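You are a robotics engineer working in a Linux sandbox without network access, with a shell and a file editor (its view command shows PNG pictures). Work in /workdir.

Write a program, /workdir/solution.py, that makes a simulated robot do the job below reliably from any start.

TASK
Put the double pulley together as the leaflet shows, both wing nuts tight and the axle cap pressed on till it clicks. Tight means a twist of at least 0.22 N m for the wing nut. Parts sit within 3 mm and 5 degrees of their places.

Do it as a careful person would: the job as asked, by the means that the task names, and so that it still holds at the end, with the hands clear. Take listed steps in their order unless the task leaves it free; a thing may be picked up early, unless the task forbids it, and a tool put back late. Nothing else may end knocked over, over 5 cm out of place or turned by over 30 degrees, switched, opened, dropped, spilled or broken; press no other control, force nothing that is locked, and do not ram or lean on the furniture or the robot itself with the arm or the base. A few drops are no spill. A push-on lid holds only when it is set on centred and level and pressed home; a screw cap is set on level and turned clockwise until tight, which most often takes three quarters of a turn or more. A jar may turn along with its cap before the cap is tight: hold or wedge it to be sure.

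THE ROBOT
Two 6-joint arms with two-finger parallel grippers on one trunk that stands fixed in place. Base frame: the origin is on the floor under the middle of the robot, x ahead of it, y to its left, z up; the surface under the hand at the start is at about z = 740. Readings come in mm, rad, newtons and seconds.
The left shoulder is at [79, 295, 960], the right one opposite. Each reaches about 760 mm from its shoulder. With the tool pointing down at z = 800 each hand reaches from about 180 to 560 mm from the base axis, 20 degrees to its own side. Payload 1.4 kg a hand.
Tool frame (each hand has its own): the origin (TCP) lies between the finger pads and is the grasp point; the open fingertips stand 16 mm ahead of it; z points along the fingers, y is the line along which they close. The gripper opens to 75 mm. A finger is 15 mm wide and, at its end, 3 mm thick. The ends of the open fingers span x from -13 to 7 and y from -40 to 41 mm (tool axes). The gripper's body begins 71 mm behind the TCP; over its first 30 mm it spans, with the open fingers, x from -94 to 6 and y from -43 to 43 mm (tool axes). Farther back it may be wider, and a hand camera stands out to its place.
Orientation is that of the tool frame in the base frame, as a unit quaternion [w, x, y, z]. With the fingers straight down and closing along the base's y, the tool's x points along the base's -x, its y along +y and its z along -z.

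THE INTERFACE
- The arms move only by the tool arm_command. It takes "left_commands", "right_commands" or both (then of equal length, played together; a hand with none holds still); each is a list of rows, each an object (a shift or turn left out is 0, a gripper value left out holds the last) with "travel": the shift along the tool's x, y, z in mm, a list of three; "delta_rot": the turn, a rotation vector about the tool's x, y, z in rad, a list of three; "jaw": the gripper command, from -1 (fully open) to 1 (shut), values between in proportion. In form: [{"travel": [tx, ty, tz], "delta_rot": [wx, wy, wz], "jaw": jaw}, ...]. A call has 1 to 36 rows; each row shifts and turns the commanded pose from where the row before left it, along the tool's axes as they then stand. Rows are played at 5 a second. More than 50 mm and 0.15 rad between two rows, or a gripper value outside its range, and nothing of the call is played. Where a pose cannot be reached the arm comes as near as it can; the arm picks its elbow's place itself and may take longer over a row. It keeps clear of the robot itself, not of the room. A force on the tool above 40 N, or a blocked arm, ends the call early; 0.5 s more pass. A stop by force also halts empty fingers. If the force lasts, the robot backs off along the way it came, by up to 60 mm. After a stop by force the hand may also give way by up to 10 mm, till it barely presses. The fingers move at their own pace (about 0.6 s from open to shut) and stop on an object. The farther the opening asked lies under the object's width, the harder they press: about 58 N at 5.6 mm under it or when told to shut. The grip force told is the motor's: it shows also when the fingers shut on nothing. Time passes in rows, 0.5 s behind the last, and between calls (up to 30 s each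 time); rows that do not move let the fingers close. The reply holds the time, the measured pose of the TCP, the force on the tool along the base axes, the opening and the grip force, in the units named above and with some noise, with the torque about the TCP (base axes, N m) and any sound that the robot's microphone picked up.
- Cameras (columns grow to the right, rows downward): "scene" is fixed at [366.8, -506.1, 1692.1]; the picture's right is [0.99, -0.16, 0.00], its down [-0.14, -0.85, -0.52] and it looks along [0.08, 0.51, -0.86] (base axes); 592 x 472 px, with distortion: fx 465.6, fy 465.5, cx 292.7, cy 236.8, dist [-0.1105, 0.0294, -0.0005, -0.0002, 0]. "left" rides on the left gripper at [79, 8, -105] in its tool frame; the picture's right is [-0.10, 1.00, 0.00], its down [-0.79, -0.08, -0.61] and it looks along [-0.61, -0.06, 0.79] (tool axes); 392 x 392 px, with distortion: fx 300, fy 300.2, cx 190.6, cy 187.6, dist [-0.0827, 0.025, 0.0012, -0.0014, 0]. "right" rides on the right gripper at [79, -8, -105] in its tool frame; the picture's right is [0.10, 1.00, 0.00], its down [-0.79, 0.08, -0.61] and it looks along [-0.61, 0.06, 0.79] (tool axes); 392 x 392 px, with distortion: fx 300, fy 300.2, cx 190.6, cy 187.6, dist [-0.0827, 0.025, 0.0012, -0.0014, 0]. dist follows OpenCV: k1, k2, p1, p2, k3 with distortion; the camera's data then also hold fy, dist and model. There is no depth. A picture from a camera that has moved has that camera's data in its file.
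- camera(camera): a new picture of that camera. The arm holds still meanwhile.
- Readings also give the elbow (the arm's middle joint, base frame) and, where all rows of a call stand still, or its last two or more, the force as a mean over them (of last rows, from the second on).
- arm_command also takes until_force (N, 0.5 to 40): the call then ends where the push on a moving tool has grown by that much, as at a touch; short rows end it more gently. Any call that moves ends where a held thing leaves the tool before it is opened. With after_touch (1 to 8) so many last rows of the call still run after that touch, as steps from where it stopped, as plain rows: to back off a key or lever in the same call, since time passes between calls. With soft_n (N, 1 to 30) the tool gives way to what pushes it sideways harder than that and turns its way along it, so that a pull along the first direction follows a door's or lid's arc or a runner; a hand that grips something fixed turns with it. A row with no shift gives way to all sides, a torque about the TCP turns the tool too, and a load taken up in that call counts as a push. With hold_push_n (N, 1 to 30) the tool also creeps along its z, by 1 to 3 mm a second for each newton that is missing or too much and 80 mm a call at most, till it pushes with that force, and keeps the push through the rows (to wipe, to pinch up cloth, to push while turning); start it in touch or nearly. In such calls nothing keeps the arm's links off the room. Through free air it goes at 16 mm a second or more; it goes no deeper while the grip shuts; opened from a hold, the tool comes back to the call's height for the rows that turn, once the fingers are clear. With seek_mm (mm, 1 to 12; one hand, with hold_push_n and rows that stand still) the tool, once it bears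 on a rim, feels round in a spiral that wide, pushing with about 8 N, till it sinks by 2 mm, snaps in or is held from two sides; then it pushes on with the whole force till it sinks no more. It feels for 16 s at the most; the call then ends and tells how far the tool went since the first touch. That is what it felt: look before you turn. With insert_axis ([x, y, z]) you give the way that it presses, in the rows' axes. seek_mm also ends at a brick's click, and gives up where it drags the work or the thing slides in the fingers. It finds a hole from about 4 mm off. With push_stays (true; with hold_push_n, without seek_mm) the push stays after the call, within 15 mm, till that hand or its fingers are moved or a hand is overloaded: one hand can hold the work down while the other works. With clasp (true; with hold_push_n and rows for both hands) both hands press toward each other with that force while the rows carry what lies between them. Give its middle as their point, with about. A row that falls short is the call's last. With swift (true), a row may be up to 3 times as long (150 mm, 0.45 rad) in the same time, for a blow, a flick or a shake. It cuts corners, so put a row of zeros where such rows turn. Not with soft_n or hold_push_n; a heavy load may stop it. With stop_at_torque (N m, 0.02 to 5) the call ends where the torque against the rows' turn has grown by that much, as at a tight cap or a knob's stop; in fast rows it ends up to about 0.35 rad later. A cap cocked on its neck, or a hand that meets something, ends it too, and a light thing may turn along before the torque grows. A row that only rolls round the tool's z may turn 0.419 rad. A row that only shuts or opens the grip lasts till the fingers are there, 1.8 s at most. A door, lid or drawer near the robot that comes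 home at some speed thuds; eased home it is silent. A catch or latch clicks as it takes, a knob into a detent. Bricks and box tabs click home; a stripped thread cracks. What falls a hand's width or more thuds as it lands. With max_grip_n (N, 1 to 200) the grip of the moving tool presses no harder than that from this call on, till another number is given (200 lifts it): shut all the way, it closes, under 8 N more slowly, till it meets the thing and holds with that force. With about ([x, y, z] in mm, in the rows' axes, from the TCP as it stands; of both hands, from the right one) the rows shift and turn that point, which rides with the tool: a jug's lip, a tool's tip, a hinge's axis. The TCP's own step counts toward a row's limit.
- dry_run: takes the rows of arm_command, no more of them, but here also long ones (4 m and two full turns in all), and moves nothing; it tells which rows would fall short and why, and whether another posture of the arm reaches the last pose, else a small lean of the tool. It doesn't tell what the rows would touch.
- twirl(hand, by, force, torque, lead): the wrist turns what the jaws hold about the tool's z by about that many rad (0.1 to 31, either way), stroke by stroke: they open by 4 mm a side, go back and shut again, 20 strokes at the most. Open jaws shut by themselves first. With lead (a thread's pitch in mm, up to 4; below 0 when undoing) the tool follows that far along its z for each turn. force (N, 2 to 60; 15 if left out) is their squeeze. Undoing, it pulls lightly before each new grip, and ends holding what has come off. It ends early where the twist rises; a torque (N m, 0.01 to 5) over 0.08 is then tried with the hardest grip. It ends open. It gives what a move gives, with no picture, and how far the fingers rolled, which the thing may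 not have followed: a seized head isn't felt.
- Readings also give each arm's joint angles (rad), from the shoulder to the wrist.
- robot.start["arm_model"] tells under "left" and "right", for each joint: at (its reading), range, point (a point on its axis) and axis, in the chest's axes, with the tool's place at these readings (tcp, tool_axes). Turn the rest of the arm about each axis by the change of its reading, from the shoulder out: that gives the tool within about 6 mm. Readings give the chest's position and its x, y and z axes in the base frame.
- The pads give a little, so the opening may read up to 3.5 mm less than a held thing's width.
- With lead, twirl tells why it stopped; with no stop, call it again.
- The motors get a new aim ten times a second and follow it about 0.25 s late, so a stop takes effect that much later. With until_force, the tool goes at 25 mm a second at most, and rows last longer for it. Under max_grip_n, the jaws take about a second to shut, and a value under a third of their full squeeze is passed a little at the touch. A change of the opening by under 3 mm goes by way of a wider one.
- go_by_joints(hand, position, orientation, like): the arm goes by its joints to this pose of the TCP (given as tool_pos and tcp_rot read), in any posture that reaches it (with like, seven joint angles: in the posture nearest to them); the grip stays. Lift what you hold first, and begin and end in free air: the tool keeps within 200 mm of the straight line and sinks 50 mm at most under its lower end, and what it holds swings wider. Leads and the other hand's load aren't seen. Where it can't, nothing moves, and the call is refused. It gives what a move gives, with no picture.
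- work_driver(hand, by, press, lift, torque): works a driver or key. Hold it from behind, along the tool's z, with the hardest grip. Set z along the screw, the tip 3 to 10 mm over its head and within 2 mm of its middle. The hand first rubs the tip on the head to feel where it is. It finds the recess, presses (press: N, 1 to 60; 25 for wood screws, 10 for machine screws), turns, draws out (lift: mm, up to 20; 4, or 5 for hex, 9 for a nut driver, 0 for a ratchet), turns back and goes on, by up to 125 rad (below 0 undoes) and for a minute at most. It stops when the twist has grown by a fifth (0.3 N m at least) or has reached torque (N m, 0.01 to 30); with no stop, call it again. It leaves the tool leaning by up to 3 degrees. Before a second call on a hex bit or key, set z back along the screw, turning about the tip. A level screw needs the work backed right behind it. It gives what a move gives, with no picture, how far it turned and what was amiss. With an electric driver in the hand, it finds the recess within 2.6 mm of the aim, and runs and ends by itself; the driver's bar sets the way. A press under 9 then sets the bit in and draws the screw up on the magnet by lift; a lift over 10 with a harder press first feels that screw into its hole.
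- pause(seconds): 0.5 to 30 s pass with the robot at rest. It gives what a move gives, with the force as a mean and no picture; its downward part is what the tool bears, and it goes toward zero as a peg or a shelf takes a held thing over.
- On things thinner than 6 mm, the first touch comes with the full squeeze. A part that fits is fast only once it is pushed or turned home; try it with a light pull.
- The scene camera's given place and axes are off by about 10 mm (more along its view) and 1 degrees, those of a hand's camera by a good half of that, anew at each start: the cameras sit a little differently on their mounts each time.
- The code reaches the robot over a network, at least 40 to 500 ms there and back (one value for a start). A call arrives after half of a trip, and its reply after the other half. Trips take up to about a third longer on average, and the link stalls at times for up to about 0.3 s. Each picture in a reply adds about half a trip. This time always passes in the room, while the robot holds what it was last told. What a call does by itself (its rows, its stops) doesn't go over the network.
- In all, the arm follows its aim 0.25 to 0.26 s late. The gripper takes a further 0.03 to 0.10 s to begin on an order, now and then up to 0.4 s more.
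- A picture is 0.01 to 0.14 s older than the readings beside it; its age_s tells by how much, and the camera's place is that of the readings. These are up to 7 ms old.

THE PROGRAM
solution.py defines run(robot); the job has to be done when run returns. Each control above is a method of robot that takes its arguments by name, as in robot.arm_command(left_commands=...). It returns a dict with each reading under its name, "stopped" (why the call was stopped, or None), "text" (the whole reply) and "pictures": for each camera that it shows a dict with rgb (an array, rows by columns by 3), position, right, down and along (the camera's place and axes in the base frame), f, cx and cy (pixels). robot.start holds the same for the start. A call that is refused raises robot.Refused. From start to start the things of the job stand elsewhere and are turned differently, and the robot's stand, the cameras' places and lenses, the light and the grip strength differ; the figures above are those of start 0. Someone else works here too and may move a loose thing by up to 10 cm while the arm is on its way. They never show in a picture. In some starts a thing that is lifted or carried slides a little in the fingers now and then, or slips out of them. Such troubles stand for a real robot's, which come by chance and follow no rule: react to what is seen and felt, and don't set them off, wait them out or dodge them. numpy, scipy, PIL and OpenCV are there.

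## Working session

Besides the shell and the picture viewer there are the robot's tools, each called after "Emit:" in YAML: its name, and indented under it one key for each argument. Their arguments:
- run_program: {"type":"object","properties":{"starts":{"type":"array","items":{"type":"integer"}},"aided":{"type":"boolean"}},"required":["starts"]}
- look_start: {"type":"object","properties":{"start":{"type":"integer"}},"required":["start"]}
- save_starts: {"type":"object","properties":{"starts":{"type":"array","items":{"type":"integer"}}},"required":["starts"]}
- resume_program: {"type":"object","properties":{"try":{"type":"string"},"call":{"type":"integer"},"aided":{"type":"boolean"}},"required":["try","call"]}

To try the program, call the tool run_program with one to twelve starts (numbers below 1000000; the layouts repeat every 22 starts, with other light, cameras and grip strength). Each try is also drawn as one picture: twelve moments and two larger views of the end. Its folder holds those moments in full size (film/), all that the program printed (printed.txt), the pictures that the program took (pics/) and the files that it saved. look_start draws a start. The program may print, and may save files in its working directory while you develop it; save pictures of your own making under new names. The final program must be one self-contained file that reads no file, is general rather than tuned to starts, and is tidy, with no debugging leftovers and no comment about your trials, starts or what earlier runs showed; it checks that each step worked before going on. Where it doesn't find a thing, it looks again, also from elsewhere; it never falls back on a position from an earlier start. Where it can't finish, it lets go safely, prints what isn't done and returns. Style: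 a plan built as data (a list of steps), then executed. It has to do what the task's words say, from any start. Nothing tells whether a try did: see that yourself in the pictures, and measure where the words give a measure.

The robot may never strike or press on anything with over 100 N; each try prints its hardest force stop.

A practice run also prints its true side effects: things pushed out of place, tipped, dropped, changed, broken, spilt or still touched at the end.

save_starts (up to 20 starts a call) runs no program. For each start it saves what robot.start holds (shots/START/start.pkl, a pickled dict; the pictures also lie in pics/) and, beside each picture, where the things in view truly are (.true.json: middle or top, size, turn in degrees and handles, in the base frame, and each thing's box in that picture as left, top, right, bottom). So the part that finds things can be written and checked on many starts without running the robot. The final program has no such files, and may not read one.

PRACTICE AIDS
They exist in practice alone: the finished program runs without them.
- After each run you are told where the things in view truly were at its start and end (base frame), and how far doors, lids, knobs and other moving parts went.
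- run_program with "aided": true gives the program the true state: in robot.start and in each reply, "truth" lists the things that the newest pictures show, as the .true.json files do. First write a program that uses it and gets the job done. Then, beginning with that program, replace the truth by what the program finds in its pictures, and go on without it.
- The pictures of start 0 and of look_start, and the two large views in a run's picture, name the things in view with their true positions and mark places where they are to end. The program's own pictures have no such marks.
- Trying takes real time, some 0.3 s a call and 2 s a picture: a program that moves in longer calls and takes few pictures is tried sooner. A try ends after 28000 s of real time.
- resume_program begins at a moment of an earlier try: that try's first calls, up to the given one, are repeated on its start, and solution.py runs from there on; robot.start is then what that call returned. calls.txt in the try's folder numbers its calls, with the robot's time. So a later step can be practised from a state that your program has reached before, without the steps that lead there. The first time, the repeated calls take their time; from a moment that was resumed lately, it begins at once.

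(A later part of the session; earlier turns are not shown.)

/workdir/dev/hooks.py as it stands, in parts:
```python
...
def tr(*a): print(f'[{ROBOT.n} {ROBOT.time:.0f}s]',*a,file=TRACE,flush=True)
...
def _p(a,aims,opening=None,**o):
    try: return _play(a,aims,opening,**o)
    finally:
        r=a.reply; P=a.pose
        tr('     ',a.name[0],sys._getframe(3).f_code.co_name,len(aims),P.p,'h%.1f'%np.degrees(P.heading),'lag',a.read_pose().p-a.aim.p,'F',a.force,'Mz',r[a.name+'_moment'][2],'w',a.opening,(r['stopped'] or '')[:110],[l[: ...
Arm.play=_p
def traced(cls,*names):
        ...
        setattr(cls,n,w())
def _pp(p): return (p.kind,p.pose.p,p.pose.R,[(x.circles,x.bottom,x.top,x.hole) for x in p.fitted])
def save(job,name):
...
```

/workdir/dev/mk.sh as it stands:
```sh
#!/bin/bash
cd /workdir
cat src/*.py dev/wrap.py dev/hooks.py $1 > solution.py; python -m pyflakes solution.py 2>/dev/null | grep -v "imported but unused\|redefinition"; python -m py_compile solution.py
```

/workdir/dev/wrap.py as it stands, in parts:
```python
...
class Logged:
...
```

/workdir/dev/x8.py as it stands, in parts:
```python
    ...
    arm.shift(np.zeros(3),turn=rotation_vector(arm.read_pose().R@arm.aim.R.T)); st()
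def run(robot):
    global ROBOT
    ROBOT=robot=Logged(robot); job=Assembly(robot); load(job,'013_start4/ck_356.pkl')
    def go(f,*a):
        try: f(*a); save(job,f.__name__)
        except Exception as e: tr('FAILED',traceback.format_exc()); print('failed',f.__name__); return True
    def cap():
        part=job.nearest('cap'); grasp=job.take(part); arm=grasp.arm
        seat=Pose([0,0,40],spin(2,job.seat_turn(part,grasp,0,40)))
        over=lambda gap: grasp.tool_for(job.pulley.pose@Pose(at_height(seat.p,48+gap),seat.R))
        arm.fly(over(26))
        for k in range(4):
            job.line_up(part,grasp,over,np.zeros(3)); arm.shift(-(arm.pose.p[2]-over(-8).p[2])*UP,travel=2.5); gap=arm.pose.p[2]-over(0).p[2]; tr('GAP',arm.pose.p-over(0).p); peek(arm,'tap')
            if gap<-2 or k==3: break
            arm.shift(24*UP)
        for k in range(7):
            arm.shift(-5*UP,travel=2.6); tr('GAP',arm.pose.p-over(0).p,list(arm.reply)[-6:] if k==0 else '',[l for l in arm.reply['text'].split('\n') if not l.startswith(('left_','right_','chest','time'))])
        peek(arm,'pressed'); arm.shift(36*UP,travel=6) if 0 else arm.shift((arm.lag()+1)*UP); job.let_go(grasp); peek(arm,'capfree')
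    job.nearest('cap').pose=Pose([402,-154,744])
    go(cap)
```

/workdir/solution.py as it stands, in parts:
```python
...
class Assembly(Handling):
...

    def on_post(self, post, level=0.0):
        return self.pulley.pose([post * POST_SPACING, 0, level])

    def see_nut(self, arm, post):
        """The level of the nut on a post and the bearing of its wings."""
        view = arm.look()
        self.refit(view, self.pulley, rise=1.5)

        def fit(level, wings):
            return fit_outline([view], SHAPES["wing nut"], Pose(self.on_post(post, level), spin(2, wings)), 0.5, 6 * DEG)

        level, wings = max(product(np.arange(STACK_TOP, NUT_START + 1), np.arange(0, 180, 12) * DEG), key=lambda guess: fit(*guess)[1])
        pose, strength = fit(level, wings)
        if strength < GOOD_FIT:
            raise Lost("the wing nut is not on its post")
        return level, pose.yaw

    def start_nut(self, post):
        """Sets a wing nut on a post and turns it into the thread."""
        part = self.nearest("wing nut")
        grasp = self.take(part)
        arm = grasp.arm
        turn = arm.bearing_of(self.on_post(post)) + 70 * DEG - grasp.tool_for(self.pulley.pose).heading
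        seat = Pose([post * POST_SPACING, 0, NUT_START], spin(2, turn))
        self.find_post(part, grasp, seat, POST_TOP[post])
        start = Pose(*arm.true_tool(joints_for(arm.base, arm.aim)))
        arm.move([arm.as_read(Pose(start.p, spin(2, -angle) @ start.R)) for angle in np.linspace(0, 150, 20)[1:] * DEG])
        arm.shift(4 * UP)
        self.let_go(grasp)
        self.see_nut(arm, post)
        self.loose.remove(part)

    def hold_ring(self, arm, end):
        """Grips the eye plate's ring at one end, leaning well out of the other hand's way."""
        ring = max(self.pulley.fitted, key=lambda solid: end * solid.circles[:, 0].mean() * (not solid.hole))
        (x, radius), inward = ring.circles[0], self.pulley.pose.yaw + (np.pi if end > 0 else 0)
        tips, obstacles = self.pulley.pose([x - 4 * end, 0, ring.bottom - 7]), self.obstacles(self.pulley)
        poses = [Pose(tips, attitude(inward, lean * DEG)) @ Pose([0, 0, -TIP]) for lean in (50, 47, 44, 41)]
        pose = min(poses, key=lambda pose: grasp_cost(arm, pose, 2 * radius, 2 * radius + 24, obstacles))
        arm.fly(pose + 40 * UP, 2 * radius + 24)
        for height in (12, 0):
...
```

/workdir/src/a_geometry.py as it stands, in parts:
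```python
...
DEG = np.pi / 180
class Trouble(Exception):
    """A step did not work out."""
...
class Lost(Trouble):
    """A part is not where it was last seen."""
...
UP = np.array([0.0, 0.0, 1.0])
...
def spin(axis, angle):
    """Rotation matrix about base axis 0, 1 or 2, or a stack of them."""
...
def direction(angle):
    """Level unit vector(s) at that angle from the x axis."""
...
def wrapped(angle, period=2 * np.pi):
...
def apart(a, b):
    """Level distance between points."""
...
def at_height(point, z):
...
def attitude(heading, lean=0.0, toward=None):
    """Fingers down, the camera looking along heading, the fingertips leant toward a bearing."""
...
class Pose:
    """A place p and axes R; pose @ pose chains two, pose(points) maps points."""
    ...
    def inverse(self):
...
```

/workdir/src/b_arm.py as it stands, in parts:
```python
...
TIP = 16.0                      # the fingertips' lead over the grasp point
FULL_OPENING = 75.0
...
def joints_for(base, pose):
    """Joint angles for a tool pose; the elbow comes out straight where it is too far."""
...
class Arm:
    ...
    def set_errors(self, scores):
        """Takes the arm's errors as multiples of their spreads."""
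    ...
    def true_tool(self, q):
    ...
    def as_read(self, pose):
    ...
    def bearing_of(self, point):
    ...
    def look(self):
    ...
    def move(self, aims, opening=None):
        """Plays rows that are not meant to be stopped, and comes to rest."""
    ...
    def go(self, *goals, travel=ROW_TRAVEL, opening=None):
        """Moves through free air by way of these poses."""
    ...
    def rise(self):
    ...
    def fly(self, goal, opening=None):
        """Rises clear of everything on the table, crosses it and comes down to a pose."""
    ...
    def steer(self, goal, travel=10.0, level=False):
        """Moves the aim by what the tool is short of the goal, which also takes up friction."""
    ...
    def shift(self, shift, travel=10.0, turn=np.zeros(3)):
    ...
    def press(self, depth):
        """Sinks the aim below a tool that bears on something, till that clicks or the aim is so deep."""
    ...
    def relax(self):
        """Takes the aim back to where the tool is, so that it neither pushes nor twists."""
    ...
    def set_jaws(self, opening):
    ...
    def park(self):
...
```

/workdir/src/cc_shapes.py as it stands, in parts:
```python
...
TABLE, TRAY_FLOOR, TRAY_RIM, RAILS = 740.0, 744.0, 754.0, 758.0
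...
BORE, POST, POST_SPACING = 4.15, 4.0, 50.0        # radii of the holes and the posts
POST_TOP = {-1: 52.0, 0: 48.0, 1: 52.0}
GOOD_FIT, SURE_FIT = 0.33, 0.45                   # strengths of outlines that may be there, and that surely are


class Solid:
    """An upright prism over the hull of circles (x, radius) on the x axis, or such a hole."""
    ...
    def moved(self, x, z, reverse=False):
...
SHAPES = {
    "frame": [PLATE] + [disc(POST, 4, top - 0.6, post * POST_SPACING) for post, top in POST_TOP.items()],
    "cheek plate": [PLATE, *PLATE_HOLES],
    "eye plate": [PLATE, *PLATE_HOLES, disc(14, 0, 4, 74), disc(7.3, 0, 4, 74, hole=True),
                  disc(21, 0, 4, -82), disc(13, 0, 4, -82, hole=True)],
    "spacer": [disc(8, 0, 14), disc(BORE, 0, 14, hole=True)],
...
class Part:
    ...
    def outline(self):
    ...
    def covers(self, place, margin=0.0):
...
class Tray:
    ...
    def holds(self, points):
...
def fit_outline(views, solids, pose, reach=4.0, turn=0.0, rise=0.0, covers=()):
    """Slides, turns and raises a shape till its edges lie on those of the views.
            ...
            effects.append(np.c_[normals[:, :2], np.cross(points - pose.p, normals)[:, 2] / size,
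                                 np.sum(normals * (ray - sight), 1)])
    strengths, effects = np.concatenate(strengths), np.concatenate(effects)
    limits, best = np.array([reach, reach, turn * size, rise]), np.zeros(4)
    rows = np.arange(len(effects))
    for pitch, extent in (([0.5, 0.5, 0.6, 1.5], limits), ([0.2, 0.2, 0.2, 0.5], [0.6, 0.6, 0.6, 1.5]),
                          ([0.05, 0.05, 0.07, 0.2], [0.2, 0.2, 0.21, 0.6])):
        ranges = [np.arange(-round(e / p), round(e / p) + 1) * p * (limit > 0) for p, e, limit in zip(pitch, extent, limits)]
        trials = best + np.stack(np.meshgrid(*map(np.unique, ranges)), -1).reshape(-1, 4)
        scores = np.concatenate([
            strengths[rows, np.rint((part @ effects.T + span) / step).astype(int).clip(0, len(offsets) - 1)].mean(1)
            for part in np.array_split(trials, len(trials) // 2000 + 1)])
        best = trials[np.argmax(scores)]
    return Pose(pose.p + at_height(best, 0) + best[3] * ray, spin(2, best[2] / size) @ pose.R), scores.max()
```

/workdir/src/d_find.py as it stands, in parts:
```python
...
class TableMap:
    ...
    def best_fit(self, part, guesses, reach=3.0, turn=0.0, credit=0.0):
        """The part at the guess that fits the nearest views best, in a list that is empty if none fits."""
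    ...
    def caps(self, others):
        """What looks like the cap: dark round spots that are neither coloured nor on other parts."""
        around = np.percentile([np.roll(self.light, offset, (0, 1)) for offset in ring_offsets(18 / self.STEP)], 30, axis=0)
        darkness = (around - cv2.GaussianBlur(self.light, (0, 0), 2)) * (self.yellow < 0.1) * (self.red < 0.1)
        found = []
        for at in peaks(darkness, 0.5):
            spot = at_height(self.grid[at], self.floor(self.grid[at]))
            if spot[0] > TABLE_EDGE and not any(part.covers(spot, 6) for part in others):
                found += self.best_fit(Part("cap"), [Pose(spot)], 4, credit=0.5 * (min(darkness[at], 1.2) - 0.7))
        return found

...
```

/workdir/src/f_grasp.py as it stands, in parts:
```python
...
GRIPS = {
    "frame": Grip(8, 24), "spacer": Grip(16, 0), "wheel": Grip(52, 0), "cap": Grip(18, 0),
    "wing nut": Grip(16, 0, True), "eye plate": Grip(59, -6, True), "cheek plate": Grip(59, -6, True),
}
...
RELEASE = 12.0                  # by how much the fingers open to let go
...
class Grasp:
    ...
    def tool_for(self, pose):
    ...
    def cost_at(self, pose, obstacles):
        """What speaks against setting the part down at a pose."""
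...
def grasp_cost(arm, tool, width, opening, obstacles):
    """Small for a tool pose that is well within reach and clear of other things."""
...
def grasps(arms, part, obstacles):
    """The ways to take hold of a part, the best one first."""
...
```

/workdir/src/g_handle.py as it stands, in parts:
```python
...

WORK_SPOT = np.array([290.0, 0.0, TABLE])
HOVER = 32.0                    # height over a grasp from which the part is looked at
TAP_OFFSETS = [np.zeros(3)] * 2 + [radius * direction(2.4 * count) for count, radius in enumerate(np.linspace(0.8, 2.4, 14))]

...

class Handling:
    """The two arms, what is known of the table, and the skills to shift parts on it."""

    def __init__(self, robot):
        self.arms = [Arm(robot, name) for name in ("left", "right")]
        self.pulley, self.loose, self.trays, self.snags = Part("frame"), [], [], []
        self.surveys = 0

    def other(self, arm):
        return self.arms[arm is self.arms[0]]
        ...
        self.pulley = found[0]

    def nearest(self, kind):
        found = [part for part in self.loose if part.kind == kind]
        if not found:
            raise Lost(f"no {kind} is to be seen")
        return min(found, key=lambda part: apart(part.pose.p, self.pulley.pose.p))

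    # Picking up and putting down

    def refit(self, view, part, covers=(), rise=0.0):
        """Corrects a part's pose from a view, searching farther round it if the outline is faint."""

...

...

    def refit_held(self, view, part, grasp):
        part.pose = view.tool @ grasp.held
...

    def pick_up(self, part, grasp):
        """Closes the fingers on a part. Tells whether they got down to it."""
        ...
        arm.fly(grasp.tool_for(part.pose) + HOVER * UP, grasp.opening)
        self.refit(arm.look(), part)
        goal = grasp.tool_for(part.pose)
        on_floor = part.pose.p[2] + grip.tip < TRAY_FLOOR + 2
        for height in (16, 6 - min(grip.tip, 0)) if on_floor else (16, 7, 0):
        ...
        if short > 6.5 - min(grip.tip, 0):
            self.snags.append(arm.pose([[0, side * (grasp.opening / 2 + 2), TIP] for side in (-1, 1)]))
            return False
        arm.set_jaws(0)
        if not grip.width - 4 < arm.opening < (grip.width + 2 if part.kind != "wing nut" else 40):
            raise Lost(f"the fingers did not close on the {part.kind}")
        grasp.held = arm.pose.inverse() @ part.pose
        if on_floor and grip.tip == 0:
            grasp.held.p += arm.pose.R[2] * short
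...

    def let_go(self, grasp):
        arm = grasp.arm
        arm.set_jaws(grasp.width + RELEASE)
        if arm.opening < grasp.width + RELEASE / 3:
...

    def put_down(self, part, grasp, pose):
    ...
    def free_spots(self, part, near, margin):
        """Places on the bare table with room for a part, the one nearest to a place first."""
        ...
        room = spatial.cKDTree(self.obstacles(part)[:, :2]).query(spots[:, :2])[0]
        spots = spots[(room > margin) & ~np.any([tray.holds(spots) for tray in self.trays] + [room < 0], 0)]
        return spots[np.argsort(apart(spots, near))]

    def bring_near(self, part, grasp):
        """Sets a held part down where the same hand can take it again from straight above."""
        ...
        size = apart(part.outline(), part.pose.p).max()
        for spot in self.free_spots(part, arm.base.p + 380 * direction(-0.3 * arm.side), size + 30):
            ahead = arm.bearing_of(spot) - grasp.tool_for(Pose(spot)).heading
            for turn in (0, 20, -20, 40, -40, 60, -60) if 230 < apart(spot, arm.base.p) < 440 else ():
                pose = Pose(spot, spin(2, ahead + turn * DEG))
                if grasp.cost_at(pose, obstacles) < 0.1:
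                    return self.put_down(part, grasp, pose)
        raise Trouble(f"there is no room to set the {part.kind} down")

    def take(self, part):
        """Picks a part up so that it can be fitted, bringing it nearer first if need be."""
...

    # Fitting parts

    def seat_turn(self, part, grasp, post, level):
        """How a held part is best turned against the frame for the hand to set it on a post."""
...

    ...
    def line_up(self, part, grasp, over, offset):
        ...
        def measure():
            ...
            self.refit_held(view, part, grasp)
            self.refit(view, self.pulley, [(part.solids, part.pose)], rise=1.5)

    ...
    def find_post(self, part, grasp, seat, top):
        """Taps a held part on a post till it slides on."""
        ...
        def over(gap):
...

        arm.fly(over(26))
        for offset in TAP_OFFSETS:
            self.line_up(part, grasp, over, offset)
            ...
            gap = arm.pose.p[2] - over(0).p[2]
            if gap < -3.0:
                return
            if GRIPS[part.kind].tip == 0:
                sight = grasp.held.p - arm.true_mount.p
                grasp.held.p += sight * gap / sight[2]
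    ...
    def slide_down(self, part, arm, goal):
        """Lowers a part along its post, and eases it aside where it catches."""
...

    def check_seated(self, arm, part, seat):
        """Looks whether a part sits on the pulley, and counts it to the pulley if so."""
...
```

View /workdir/tmp/a.png

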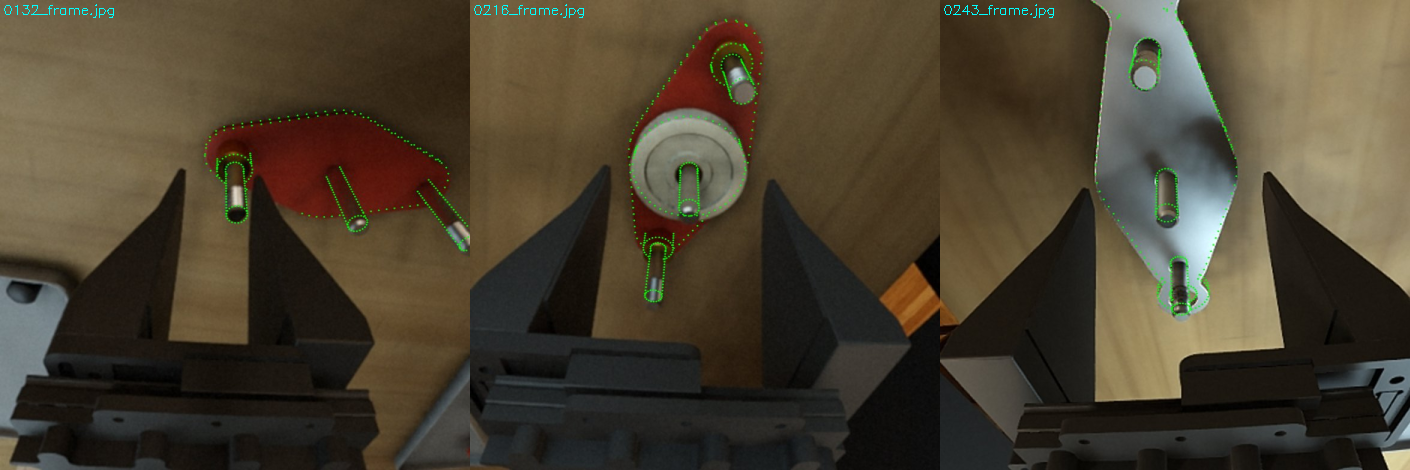

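```bash
cd /workdir; python - <<'E'
def sub(f,a,b,n=1):
    s=open(f).read(); assert s.count(a)>=1,(f,a); open(f,'w').write(s.replace(a,b) if n==0 else s.replace(a,b,n))
sub('src/cc_shapes.py','''.reshape(-1, 4)
        scores''','''.reshape(-1, 4)
        trials[:, 3] = trials[:, 3].clip(-rise, rise)
        scores''')
sub('src/cc_shapes.py','''GOOD_FIT, SURE_FIT = 0.33, 0.45                   # strengths of outlines that may be there, and that surely are
''','''GOOD_FIT, SURE_FIT = 0.33, 0.45                   # strengths of outlines that may be there, and that surely are
KIT = {"spacer": 4, "wheel": 2, "eye plate": 1, "cheek plate": 1, "wing nut": 2, "cap": 1}
''')
sub('src/d_find.py','''                found += self.best_fit(Part("cap"), [Pose(spot)], 4, credit=0.5 * (min(darkness[at], 1.2) - 0.7))
''','''                shaded = any(part.covers(spot, 25) for part in others if "plate" in part.kind)
                found += self.best_fit(Part("cap"), [Pose(spot)], 4, credit=0.5 * min(darkness[at] - 0.7, 0.5) - 0.2 * shaded)
''')
f='src/g_handle.py'
sub(f,'''WORK_SPOT = np.array([290.0, 0.0, TABLE])
''','''WORK_SPOT, WORK_HALF = np.array([290.0, 0.0, TABLE]), np.array([58.0, 132.0])
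''')
sub(f,'np.linspace(0.8, 2.4, 14)','np.linspace(0.8, 2.2, 9)')
sub(f,'''class Handling:
''','''def in_work_area(points, margin=0.0):
    return (np.abs(points - WORK_SPOT)[..., :2] < WORK_HALF + margin).all(-1)


class Handling:
''')
sub(f,'''        self.pulley, self.loose, self.trays, self.snags = Part("frame"), [], [], []
        self.surveys = 0
''','''        self.pulley, self.loose, self.trays = Part("frame"), [], []
        self.wanted = Counter(KIT)          # the parts that are still to be fitted
        self.snags, self.duds = [], []      # where the fingers met something, and where they found nothing
        self.carried = None                 # the part that is being carried, and its grasp
        self.seat = None                    # the place on the frame to which the present step has brought a part
        self.surveys = 0
''')
s=open(f).read()
a=s.index('    def nearest('); b=s.index('    # Picking up and putting')
s=s[:a]+'''    def stock(self, kind):
        """The surest loose parts of a kind, as many as are wanted."""

        def doubt(part):
            return 0.3 * sum(apart(part.pose.p, dud) < 15 for dud in self.duds) - part.merit

        return sorted((part for part in self.loose if part.kind == kind), key=doubt)[:self.wanted[kind]]

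    def choose(self, kind):
        if not self.stock(kind):
            raise Lost(f"no {kind} is to be seen")
        return min(self.stock(kind), key=lambda part: apart(part.pose.p, self.pulley.pose.p) + 1000 * (part.merit < SURE_FIT))

'''+s[b:]
s=s.replace('''    def refit_held(''','''    def refit_pulley(self, view, pulley, covers=()):
        pulley.pose = Pose(at_height(pulley.pose.p, TABLE), pulley.pose.R)
        self.refit(view, pulley, covers, rise=1.5)

    def refit_held(''')
s=s.replace('''        self.refit(arm.look(), part)
        goal = grasp.tool_for(part.pose)
''','''        self.duds.append(part.pose.p)
        self.refit(arm.look(), part)
        goal = grasp.tool_for(part.pose)
''')
s=s.replace('''        grasp.held = arm.pose.inverse() @ part.pose
''','''        self.duds.pop()
        self.carried, grasp.held = (part, grasp), arm.pose.inverse() @ part.pose
''')
s=s.replace('''TIP] for side in (-1, 1)]))
''','''TIP] for side in (-1, 1)]))
            self.duds.pop()
''')
s=s.replace('''        arm = grasp.arm
        arm.set_jaws(grasp.width + RELEASE)''','''        arm, self.carried = grasp.arm, None
        arm.set_jaws(grasp.width + RELEASE)''')
s=s.replace('''        spots = spots[(room > margin) & ~np.any([tray.holds(spots) for tray in self.trays] + [room < 0], 0)]
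''','''        taken = [tray.holds(spots) for tray in self.trays] + [in_work_area(spots, margin - 15), room < margin]
        spots = spots[~np.any(taken, 0)]
''')
s=s.replace('''        for spot in self.free_spots(part, arm.base.p + 380 * direction(-0.3 * arm.side), size + 30):
            ahead = arm.bearing_of(spot) - grasp.tool_for(Pose(spot)).heading
            for turn in (0, 20, -20, 40, -40, 60, -60) if 230 < apart(spot, arm.base.p) < 440 else ():
                pose = Pose(spot, spin(2, ahead + turn * DEG))
                if grasp.cost_at(pose, obstacles) < 0.1:
                    return self.put_down(part, grasp, pose)
''','''        for margin in (30, 20, 12):
            for spot in self.free_spots(part, arm.base.p + 380 * direction(-0.3 * arm.side), size + margin):
                ahead = arm.bearing_of(spot) - grasp.tool_for(Pose(spot)).heading
                for turn in (0, 20, -20, 40, -40, 60, -60) if 230 < apart(spot, arm.base.p) < 440 else ():
                    pose = Pose(spot, spin(2, ahead + turn * DEG))
                    if grasp.cost_at(pose, obstacles) < 0.1:
                        return self.put_down(part, grasp, pose)
''')
a=s.index('    def take('); b=s.index('    # Fitting parts')
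s=s[:a]+'''    def take(self, part, makeshift=False):
        """Picks a part up. Unless a makeshift grasp will do, it is brought nearer first if need be."""
        for _ in range(5):
            found = grasps(self.arms, part, self.obstacles(part))
            if not found:
                self.duds.append(part.pose.p)
                raise Trouble(f"the {part.kind} is out of reach")
            if self.pick_up(part, found[0]):
                if makeshift or not found[0].makeshift:
                    return found[0]
                self.bring_near(part, found[0])
        raise Trouble(f"no good hold was found on the {part.kind}")

    def free_hands(self):
        """Sets down what is still carried, lets go of all else and lifts both hands."""
        for _ in range(3):
            try:
                if self.carried and self.carried[1].arm.opening > 2:
                    self.bring_near(*self.carried)
                self.carried = None
                for arm in self.arms:
                    if not arm.parked:
                        arm.relax()
                        arm.set_jaws(arm.opening + RELEASE)
                        arm.rise()
                return
            except Trouble as trouble:
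                print(f"While freeing the hands: {trouble}.")

'''+s[b:]
s=s.replace('''            self.refit(view, self.pulley, [(part.solids, part.pose)], rise=1.5)''','''            self.refit_pulley(view, self.pulley, [(part.solids, part.pose)])''')
s=s.replace('''        arm.fly(over(26))
''','''        self.seat = seat
        arm.fly(over(26))
''')
s=s.replace('''            if gap < -3.0:
                return
''','''            if gap < -3.0:
                self.carried = None
                return
''')
a=s.index('    def check_seated(')
s=s[:a]+'''    def on_post(self, post, level=0.0):
        return self.pulley.pose([post * POST_SPACING, 0, level])

    def hover(self, post, opening):
        """Brings the nearer hand over a post, ready to look at it, and parks the other."""
        place = self.on_post(post, POST_TOP[0] + HOVER + 8)
        arm = min(self.arms, key=lambda arm: apart(place, arm.base.p))
        self.other(arm).park()
        arm.fly(Pose(place, attitude(0.0)), opening)
        return arm

    def may_be_on(self, kind):
        """Whether an earlier go at the present step took a part to the frame that is no longer lying about."""
        return self.seat is not None and sum(part.merit > SURE_FIT for part in self.stock(kind)) < self.wanted[kind]

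    def sits(self, arm, kind, least):
        """Looks whether a part sits on its seat, and counts it to the pulley if so."""
        solids = [solid.moved(self.seat.p[0], self.seat.p[2], self.seat.R[0, 0] < 0) for solid in SHAPES[kind]]
        view, whole = arm.look(), replace(self.pulley, fitted=self.pulley.fitted + solids)
        self.refit_pulley(view, whole)
        if fit_outline([view], solids, whole.pose, 0.6, covers=[(whole.solids, whole.pose)])[1] < least:
            return False
        self.pulley = whole
        return True

    def slip_on(self, kind, post, level):
        """Slips a part down a post, or a plate down all three, onto what is there already."""
        if not (self.may_be_on(kind) and self.sits(self.hover(post, FULL_OPENING), kind, 0.42)):
            part = self.choose(kind)
            grasp = self.take(part)
            seat = Pose([post * POST_SPACING, 0, level], spin(2, self.seat_turn(part, grasp, post, level)))
            self.find_post(part, grasp, seat, POST_TOP[1 if "plate" in kind else post])
            self.slide_down(part, grasp.arm, grasp.tool_for(self.pulley.pose @ seat) + 2 * UP)
            self.let_go(grasp)
            self.loose.remove(part)
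            if not self.sits(grasp.arm, kind, GOOD_FIT):
                raise Lost(f"the {kind} does not sit in its place")
        self.wanted[kind] -= 1

    def clear_work_area(self):
        """Shifts aside the parts that lie where the frame is to stand."""
        for kind in KIT:
            for part in self.stock(kind):
                if in_work_area(part.outline()).any():
                    self.bring_near(part, self.take(part, makeshift=True))

    def set_out_frame(self):
        """Stands the frame crosswise between the arms."""
        self.clear_work_area()
        frame, obstacles = self.pulley, self.obstacles(self.pulley)
        options = [(grasp, Pose(WORK_SPOT, spin(2, turn * np.pi / 2)))
                   for grasp in grasps(self.arms, frame, obstacles)[:150] for turn in (1, -1)]
        if not options:
            raise Trouble("the frame is out of reach")
        grasp, pose = min(options, key=lambda option: option[0].cost + option[0].cost_at(option[1], obstacles))
        if not self.pick_up(frame, grasp):
            raise Trouble("the fingers did not get down to the frame")
        self.put_down(frame, grasp, pose)
        self.refit_pulley(grasp.arm.look(), frame)
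        if apart(frame.pose.p, pose.p) > 20 or abs(wrapped(frame.pose.yaw - pose.yaw)) > 20 * DEG:
            raise Trouble("the frame did not come to stand where it should")
'''
open(f,'w').write(s)
E
cat > src/h_fasten.py <<'E'


# --------------------------------------------------------------------------- nuts and cap

STACK_TOP = 40.0                # level of the cheek plate's face over the frame's underside
NUT_START, CAP_START = 47.0, 42.0       # levels of a nut and of the cap when they are just set on
SEATED, TIGHT = 0.2, 0.37       # N m as read, which includes the friction of the wrist
WING_ROOM = 52.0                # opening at which the fingers pass round the wings


class Assembly(Handling):
    """Adds the skills that fasten the pulley."""

    def see_nut(self, arm, post):
        """The level of the nut on a post and the bearing of its wings, or None if it has no nut."""
        view = arm.look()
        self.refit_pulley(view, self.pulley)

        def fit(level, wings):
            return fit_outline([view], SHAPES["wing nut"], Pose(self.on_post(post, level), spin(2, wings)), 0.5, 6 * DEG)

        guesses = product(np.arange(STACK_TOP, NUT_START + 1), np.arange(0, 180, 12) * DEG)
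        level, wings = max(guesses, key=lambda guess: fit(*guess)[1])
        pose, strength = fit(level, wings)
        return (level, pose.yaw) if strength > GOOD_FIT else None

    def start_nut(self, post):
        """Sets a wing nut on a post and turns it into the thread."""
        if not (self.may_be_on("wing nut") and self.see_nut(self.hover(post, WING_ROOM), post)):
            part = self.choose("wing nut")
            grasp = self.take(part)
            arm = grasp.arm
            turn = arm.bearing_of(self.on_post(post)) + 70 * DEG - grasp.tool_for(self.pulley.pose).heading
            self.find_post(part, grasp, Pose([post * POST_SPACING, 0, NUT_START], spin(2, turn)), POST_TOP[post])
            start = Pose(*arm.true_tool(joints_for(arm.base, arm.aim)))
            arm.move([arm.as_read(Pose(start.p, spin(2, -angle) @ start.R)) for angle in np.linspace(0, 150, 20)[1:] * DEG])
            arm.shift(4 * UP)
            self.let_go(grasp)
            self.loose.remove(part)
            if not self.see_nut(arm, post):
                raise Lost("the wing nut is not on its post")
        self.wanted["wing nut"] -= 1

    def hold_ring(self, arm, end):
        """Grips the eye plate's ring at one end, leaning well out of the other hand's way."""
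        ring = max(self.pulley.fitted, key=lambda solid: end * solid.circles[:, 0].mean() * (not solid.hole))
        (x, radius), inward = ring.circles[0], self.pulley.pose.yaw + (np.pi if end > 0 else 0)
        tips, obstacles = self.pulley.pose([x - 4 * end, 0, ring.bottom - 7]), self.obstacles(self.pulley)
        poses = [Pose(tips, attitude(inward, lean * DEG)) @ Pose([0, 0, -TIP]) for lean in (50, 47, 44, 41)]
        pose = min(poses, key=lambda pose: grasp_cost(arm, pose, 2 * radius, 2 * radius + 24, obstacles))
        arm.fly(pose + 40 * UP, 2 * radius + 24)
        for height in (12, 0):
            arm.steer(pose + height * UP)
        arm.set_jaws(0)
        if abs(arm.opening - 2 * radius + 1) > 4:
            raise Lost("the fingers did not close on the eye plate's ring")

    def wring(self, arm, ahead):
        """Turns a gripped nut on in small steps, till it is tight or the wrist is at its end. Gives the twist."""
        arm.set_jaws(0)
        twists = [0.0, 0.0]
        while min(twists[-2:]) < TIGHT and wrapped(arm.pose.heading - ahead) > -100 * DEG and len(twists) < 50:
            arm.shift(np.zeros(3), turn=-(6 if twists[-1] < TIGHT - 0.08 else 3) * DEG * UP)
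            twists.append(arm.torque)
        arm.relax()
        return min(twists[-2:])

    def run_down(self, arm, post, wings):
        """Turns a nut clockwise, half a turn for each grip, till it is tight."""
        centre = self.on_post(post, STACK_TOP + 4 + TIP)
        ahead, twist = arm.bearing_of(centre), 0.0
        start = ahead + 10 * DEG + wrapped(wings - ahead - 10 * DEG, np.pi)
        arm.go(Pose(centre + 25 * UP, attitude(start)))
        arm.steer(Pose(centre, attitude(start)))
        for _ in range(20):
            if twist > SEATED or not arm.twist(centre, start, ahead - 90 * DEG, 0, 0.28, stop_at_torque=0.33):
                twist = self.wring(arm, ahead)
            if twist >= TIGHT:
                return
            if arm.opening < 10:
                raise Lost("the fingers did not close on the wing nut")
            end = ahead + wrapped(arm.pose.heading - ahead)
            start = end + np.pi
            arm.twist(centre, end, start, WING_ROOM, 0.4)
        raise Trouble("the wing nut does not get tight")

    def tighten(self, post):
        """Screws a wing nut down and tight while the other hand holds the pulley."""
        arm = self.hover(post, WING_ROOM)
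        holder = self.other(arm)
        self.refit_pulley(arm.look(), self.pulley)
        self.hold_ring(holder, -post)
        seen = self.see_nut(arm, post)
        if not seen:
            raise Lost("the wing nut is not on its post")
        self.run_down(arm, post, seen[1])
        arm.set_jaws(WING_ROOM)
        arm.shift(HOVER * UP, travel=12)
        holder.relax()
        holder.set_jaws(holder.opening + 24)
        seen = self.see_nut(arm, post)
        arm.rise()
        holder.park()
        if not seen or seen[0] > STACK_TOP + 3:
            raise Trouble("the wing nut is not down on the plate")

    def press_cap(self):
        """Grips the cap, which sits on the axle, with the fingertips clear of the plate and presses till it clicks."""
        arm = self.hover(0, GRIPS["cap"].width + 18)
        self.refit_pulley(arm.look(), self.pulley)
        for level in (17, 6):
            arm.steer(Pose(self.on_post(0, STACK_TOP + level + TIP), attitude(0.0)))
        arm.set_jaws(0)
        if abs(arm.opening - GRIPS["cap"].width + 1) > 3:
            raise Lost("the fingers did not close on the cap")
        arm.press(45)
        arm.set_jaws(GRIPS["cap"].width + RELEASE)
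        arm.shift(HOVER * UP, travel=12)
        if not any(arm.clicks for arm in self.arms):
            raise Trouble("the cap did not click")
E
cat > src/i_plan.py <<'E'


# --------------------------------------------------------------------------- the plan

@dataclass(frozen=True)
class Step:
    text: str
    skill: callable
    arguments: tuple = ()


PLAN = [
    Step("stand the frame between the arms", Assembly.set_out_frame),
    Step("put a lower spacer on the first post", Assembly.slip_on, ("spacer", -1, 4)),
    Step("put a lower spacer on the second post", Assembly.slip_on, ("spacer", 1, 4)),
    Step("put the lower wheel on the axle", Assembly.slip_on, ("wheel", 0, 4)),
    Step("lay the eye plate on", Assembly.slip_on, ("eye plate", 0, 18)),
    Step("put an upper spacer on the first post", Assembly.slip_on, ("spacer", -1, 22)),
    Step("put an upper spacer on the second post", Assembly.slip_on, ("spacer", 1, 22)),
    Step("put the upper wheel on the axle", Assembly.slip_on, ("wheel", 0, 22)),
    Step("lay the cheek plate on", Assembly.slip_on, ("cheek plate", 0, 36)),
    Step("start a wing nut on the first post", Assembly.start_nut, (-1,)),
    Step("start a wing nut on the second post", Assembly.start_nut, (1,)),
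    Step("tighten the first wing nut", Assembly.tighten, (-1,)),
    Step("tighten the second wing nut", Assembly.tighten, (1,)),
    Step("set the cap on the axle", Assembly.slip_on, ("cap", 0, CAP_START)),
    Step("press the cap till it clicks", Assembly.press_cap),
]
ATTEMPTS = 5


def carry_out(job, step):
    """Does one step. After any trouble the hands are freed and the table is surveyed anew for the next go."""
    job.seat = None
    for attempt in range(ATTEMPTS):
        try:
            if attempt or not job.surveys:
                job.survey()
            step.skill(job, *step.arguments)
            return True
        except Trouble as trouble:
            print(f"Trying to {step.text}: {trouble}.")
            job.free_hands()
    return False


def run(robot):
    job, steps = Assembly(robot), list(PLAN)
    while steps and carry_out(job, steps[0]):
        steps.pop(0)
    try:
        for arm in job.arms:
            arm.park()
    except Trouble as trouble:
        print(f"While withdrawing: {trouble}.")
    if steps:
        print("Not done: " + "; ".join(step.text for step in steps) + ".")
    else:
        print("The pulley is put together, its wing nuts are tight and its cap has clicked.")
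E
python - <<'E'
s=open('/workdir/dev/hooks.py').read()
a=s.index('def _pp(')
s=s[:a]+'''def _pp(p): return (p.kind,p.pose.p,p.pose.R,[(x.circles,x.bottom,x.top,x.hole) for x in p.fitted],p.merit)
def save(job,name):
    d=dict(name=name,parts=[_pp(p) for p in [job.pulley]+job.loose if p.pose],trays=[(t.pose.p,t.pose.R) for t in job.trays],arms=[(a.scores,a.aim.p,a.aim.R,a.reading_bias,a.parked,a.wood) for a in job.arms],wanted=dict(job.wanted),seat=job.seat and (job.seat.p,job.seat.R),duds=job.duds,surveys=job.surveys)
    pickle.dump(d,open(f'ck_{ROBOT.n}.pkl','wb')); tr('CHECKPOINT',name)
def load(job,path):
    d=pickle.load(open(glob.glob('/workdir/runs/'+path)[0],'rb'))
    job.pulley,*job.loose=[Part(k,Pose(p,R),[Solid(*x) for x in f],*(m or [0.7])) for k,p,R,f,*m in d['parts']]; job.trays=[Tray(Pose(p,R)) for p,R in d['trays']]; job.surveys=d.get('surveys',1)
    job.wanted=Counter(d.get('wanted',KIT)); job.duds=d.get('duds',[]); job.seat=d.get('seat') and Pose(*d['seat'])
    for a,(sc,p,R,b,pk,w) in zip(job.arms,d['arms']): a.set_errors(sc); a.aim=Pose(p,R); a.reading_bias=b; a.parked=pk; a.wood=w
import glob
traced(Handling,'pick_up','put_down','line_up','find_post','slide_down','free_hands')
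traced(Assembly,'hold_ring','wring')
def tt(): tr('TRUTH',[(t['name'][:9],t['centre'][:2],t['yaw'],t['foot_top_z']) for t in ROBOT.truth or [] if apart(t['centre'],WORK_SPOT)<100])
_sn=Assembly.see_nut
def see_nut(s,a,p):
    r=_sn(s,a,p); tr('NUT',r and (r[0],round(np.degrees(r[1])))); tt(); return r
Assembly.see_nut=see_nut
_sv=Handling.survey
def survey(s):
    try: _sv(s)
    finally:
        tr('SURVEY',*[f'{p.kind} {p.pose.p.round().astype(int)} {np.degrees(p.pose.yaw):.0f} m{p.merit:.2f};' for p in [s.pulley]+s.loose if p.pose]); save(s,'survey')
Handling.survey=survey
_co=carry_out; T0=time.time()
def carry_out(job,step):
    tr('STEP',step.text); ok=_co(job,step); tt(); save(job,f'{step.text} {ok} real {time.time()-T0:.0f}'); return ok
_print=print
def print(*a,**k):
    _print(*a,**k)
    if 'file' not in k: tr('PRINT',*a); tt()
'''
s=s.replace("sys._getframe(3).f_code.co_name","next(n for n in (sys._getframe(i).f_code.co_name for i in range(1,9)) if n not in('move','shift','go','g','set_jaws'))")
open('/workdir/dev/hooks.py','w').write(s)
open('/workdir/dev/full.py','w').write('''_run=run
def run(robot):
    global ROBOT
    ROBOT=Logged(robot); _run(ROBOT)
''')
open('/workdir/dev/x9.py','w').write('''def run(robot):
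    global ROBOT
    ROBOT=robot=Logged(robot); job=Assembly(robot); load(job,'013_start4/ck_356.pkl'); job.choose('cap').pose=Pose([402,-154,744])
    for step in PLAN[9:]:
        if not carry_out(job,step): break
    for a in job.arms: a.park()
''')
E
dev/mk.sh dev/x9.py; sed -n '/def pick_up/,/def let_go/p' src/g_handle.py
```

```text
    def pick_up(self, part, grasp):
        """Closes the fingers on a part. Tells whether they got down to it."""
        arm, grip = grasp.arm, GRIPS[part.kind]
        self.other(arm).park()
        arm.fly(grasp.tool_for(part.pose) + HOVER * UP, grasp.opening)
        self.duds.append(part.pose.p)
        self.refit(arm.look(), part)
        goal = grasp.tool_for(part.pose)
        on_floor = part.pose.p[2] + grip.tip < TRAY_FLOOR + 2
        for height in (16, 6 - min(grip.tip, 0)) if on_floor else (16, 7, 0):
            arm.steer(goal + height * UP)
        if on_floor:
            arm.touch_down(16)
        short = arm.pose.p[2] - goal.p[2]
        if short > 6.5 - min(grip.tip, 0):
            self.snags.append(arm.pose([[0, side * (grasp.opening / 2 + 2), TIP] for side in (-1, 1)]))
            self.duds.pop()
            return False
        arm.set_jaws(0)
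        if not grip.width - 4 < arm.opening < (grip.width + 2 if part.kind != "wing nut" else 40):
            raise Lost(f"the fingers did not close on the {part.kind}")
        self.duds.pop()
        self.carried, grasp.held = (part, grasp), arm.pose.inverse() @ part.pose
        if on_floor and grip.tip == 0:
            grasp.held.p += arm.pose.R[2] * short
        across = at_height(arm.pose.R[:, 1], 0) @ arm.pose.R
        grasp.held.p -= across * grasp.held.p[1] / across[1]
        return True

    def let_go(self, grasp):
```

```bash
cd /workdir; python - <<'E'
def sub(f,a,b,n=1):
    s=open(f).read(); assert s.count(a)>=1,(f,a); open(f,'w').write(s.replace(a,b) if n==0 else s.replace(a,b,n))
sub('src/h_fasten.py','''    def press_cap(self):''','''    def set_cap(self):
        for arm in self.arms:
            arm.clicks = 0
        self.slip_on("cap", 0, CAP_START)

    def press_cap(self):''')
sub('src/i_plan.py','Assembly.slip_on, ("cap", 0, CAP_START))','Assembly.set_cap)')
E
dev/mk.sh dev/x9.py; python dev/q1.py >/dev/null
```

```text
(no output)
```

Emit:
resume_program:
  try: "013_start4"
  call: 356
  aided: true

```text
start 4: the program ran to its end; ended at 1217 s after 236 calls; force stops 0; side effects: none; picture: runs/017_start4/film.png
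truly, at the start (base frame, mm): pulley frame middle [425.0, 100.0, 766.0], turned 36.0 degrees; pulley wheel middle [409.0, -417.0, 746.0], turned -164.0 degrees; cheek plate middle [573.0, 341.0, 760.0], turned -77.0 degrees; eye plate middle [471.0, 319.0, 760.0], turned -77.0 degrees; brass spacer middle [299.0, -282.0, 747.0], turned 57.0 degrees; brass spacer middle [561.0, -13.0, 747.0], turned -53.0 degrees; pulley wheel middle [592.0, -265.0, 750.0], turned 165.0 degrees; brass spacer middle [485.0, -7.0, 747.0], turned 20.0 degrees; brass spacer middle [555.0, -156.0, 751.0], turned -10.0 degrees; wing nut middle [519.0, -95.0, 750.0], turned 58.0 degrees; wing nut middle [629.0, -9.0, 750.0], turned -64.0 degrees; axle cap middle [400.0, -155.0, 751.0], turned -104.0 degrees; wheel tray middle [518.0, -247.0, 747.0], turned -90.0 degrees; plate tray middle [525.0, 326.0, 749.0], turned -77.0 degrees
truly, at the end (base frame, mm): pulley frame middle [289.0, 8.0, 766.0], turned 78.0 degrees; pulley wheel middle [289.0, 8.0, 768.0], turned -153.0 degrees; cheek plate middle [290.0, 8.0, 778.0], turned 79.0 degrees; eye plate middle [291.0, 16.0, 760.0], turned -101.0 degrees; pulley wheel middle [289.0, 8.0, 750.0], turned -6.0 degrees; wing nut middle [280.0, -41.0, 790.0], turned -44.0 degrees; wing nut middle [299.0, 57.0, 790.0], turned 126.0 degrees; axle cap middle [289.0, 8.0, 788.0], turned -114.0 degrees; plate tray middle [525.0, 326.0, 749.0], turned -77.0 degrees; wheel tray middle [520.0, -249.0, 747.0], turned -89.0 degrees
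```

```bash
cd /workdir; ls runs | tail -3; cat runs/017_start4/printed.txt; grep -E "STEP|CHECK|NUT|PRINT|wring|heard|stopped|press|hold_ring" runs/017_start4/trace.txt | cut -c1-175 | head -90
```

```text
015_start4
016_start4
017_start4
[0 0s] STEP start a wing nut on the first post
[26 725s] NUT (np.float64(46.0), 151)
[26 725s] CHECKPOINT start a wing nut on the first post True real 90
[26 725s] STEP start a wing nut on the second post
[78 814s] NUT (np.float64(47.0), 157)
[78 814s] CHECKPOINT start a wing nut on the second post True real 205
[78 814s] STEP tighten the first wing nut
[81 820s] hold_ring 1
[86 832s] NUT (np.float64(47.0), 148)
[111 929s]       r <genexpr> 14 [273.52 -40.38 799.82] h-21.9 lag [0. 0. 0.] F [-0.6  0.8  0.9] Mz 0.01 w 13.9 stopped in row 13 (right hand): the torque grew by the amount as
[111 929s] wring 0.8636867712334821
[121 944s] wring 0.8636867712334821
[131 956s] NUT (np.float64(40.0), 139)
[134 968s] CHECKPOINT tighten the first wing nut True real 878
[134 968s] STEP tighten the second wing nut
[137 981s] hold_ring -1
[142 994s] NUT (np.float64(46.0), 156)
[169 1089s]       l <genexpr> 14 [286.43  61.83 799.79] h-19.0 lag [0. 0. 0.] F [0.8 0.8 0.9] Mz -0.05 w 14.0 stopped in row 6 (left hand): the torque grew by the amount asked
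[169 1089s] wring -0.8061867827281499
[192 1118s] NUT (np.float64(41.0), 127)
[195 1134s] CHECKPOINT tighten the second wing nut True real 1608
[195 1134s] STEP set the cap on the axle
[219 1176s] CHECKPOINT set the cap on the axle True real 1678
[219 1176s] STEP press the cap till it clicks
[230 1203s]       l <genexpr> 3 [288.49   8.22 799.01] h-0.3 lag [-1.36 -1.72 24.36] F [-1.1  2.2 11.5] Mz 0.04 w 16.6  ['heard: snap']
[234 1209s] CHECKPOINT press the cap till it clicks True real 1742
```

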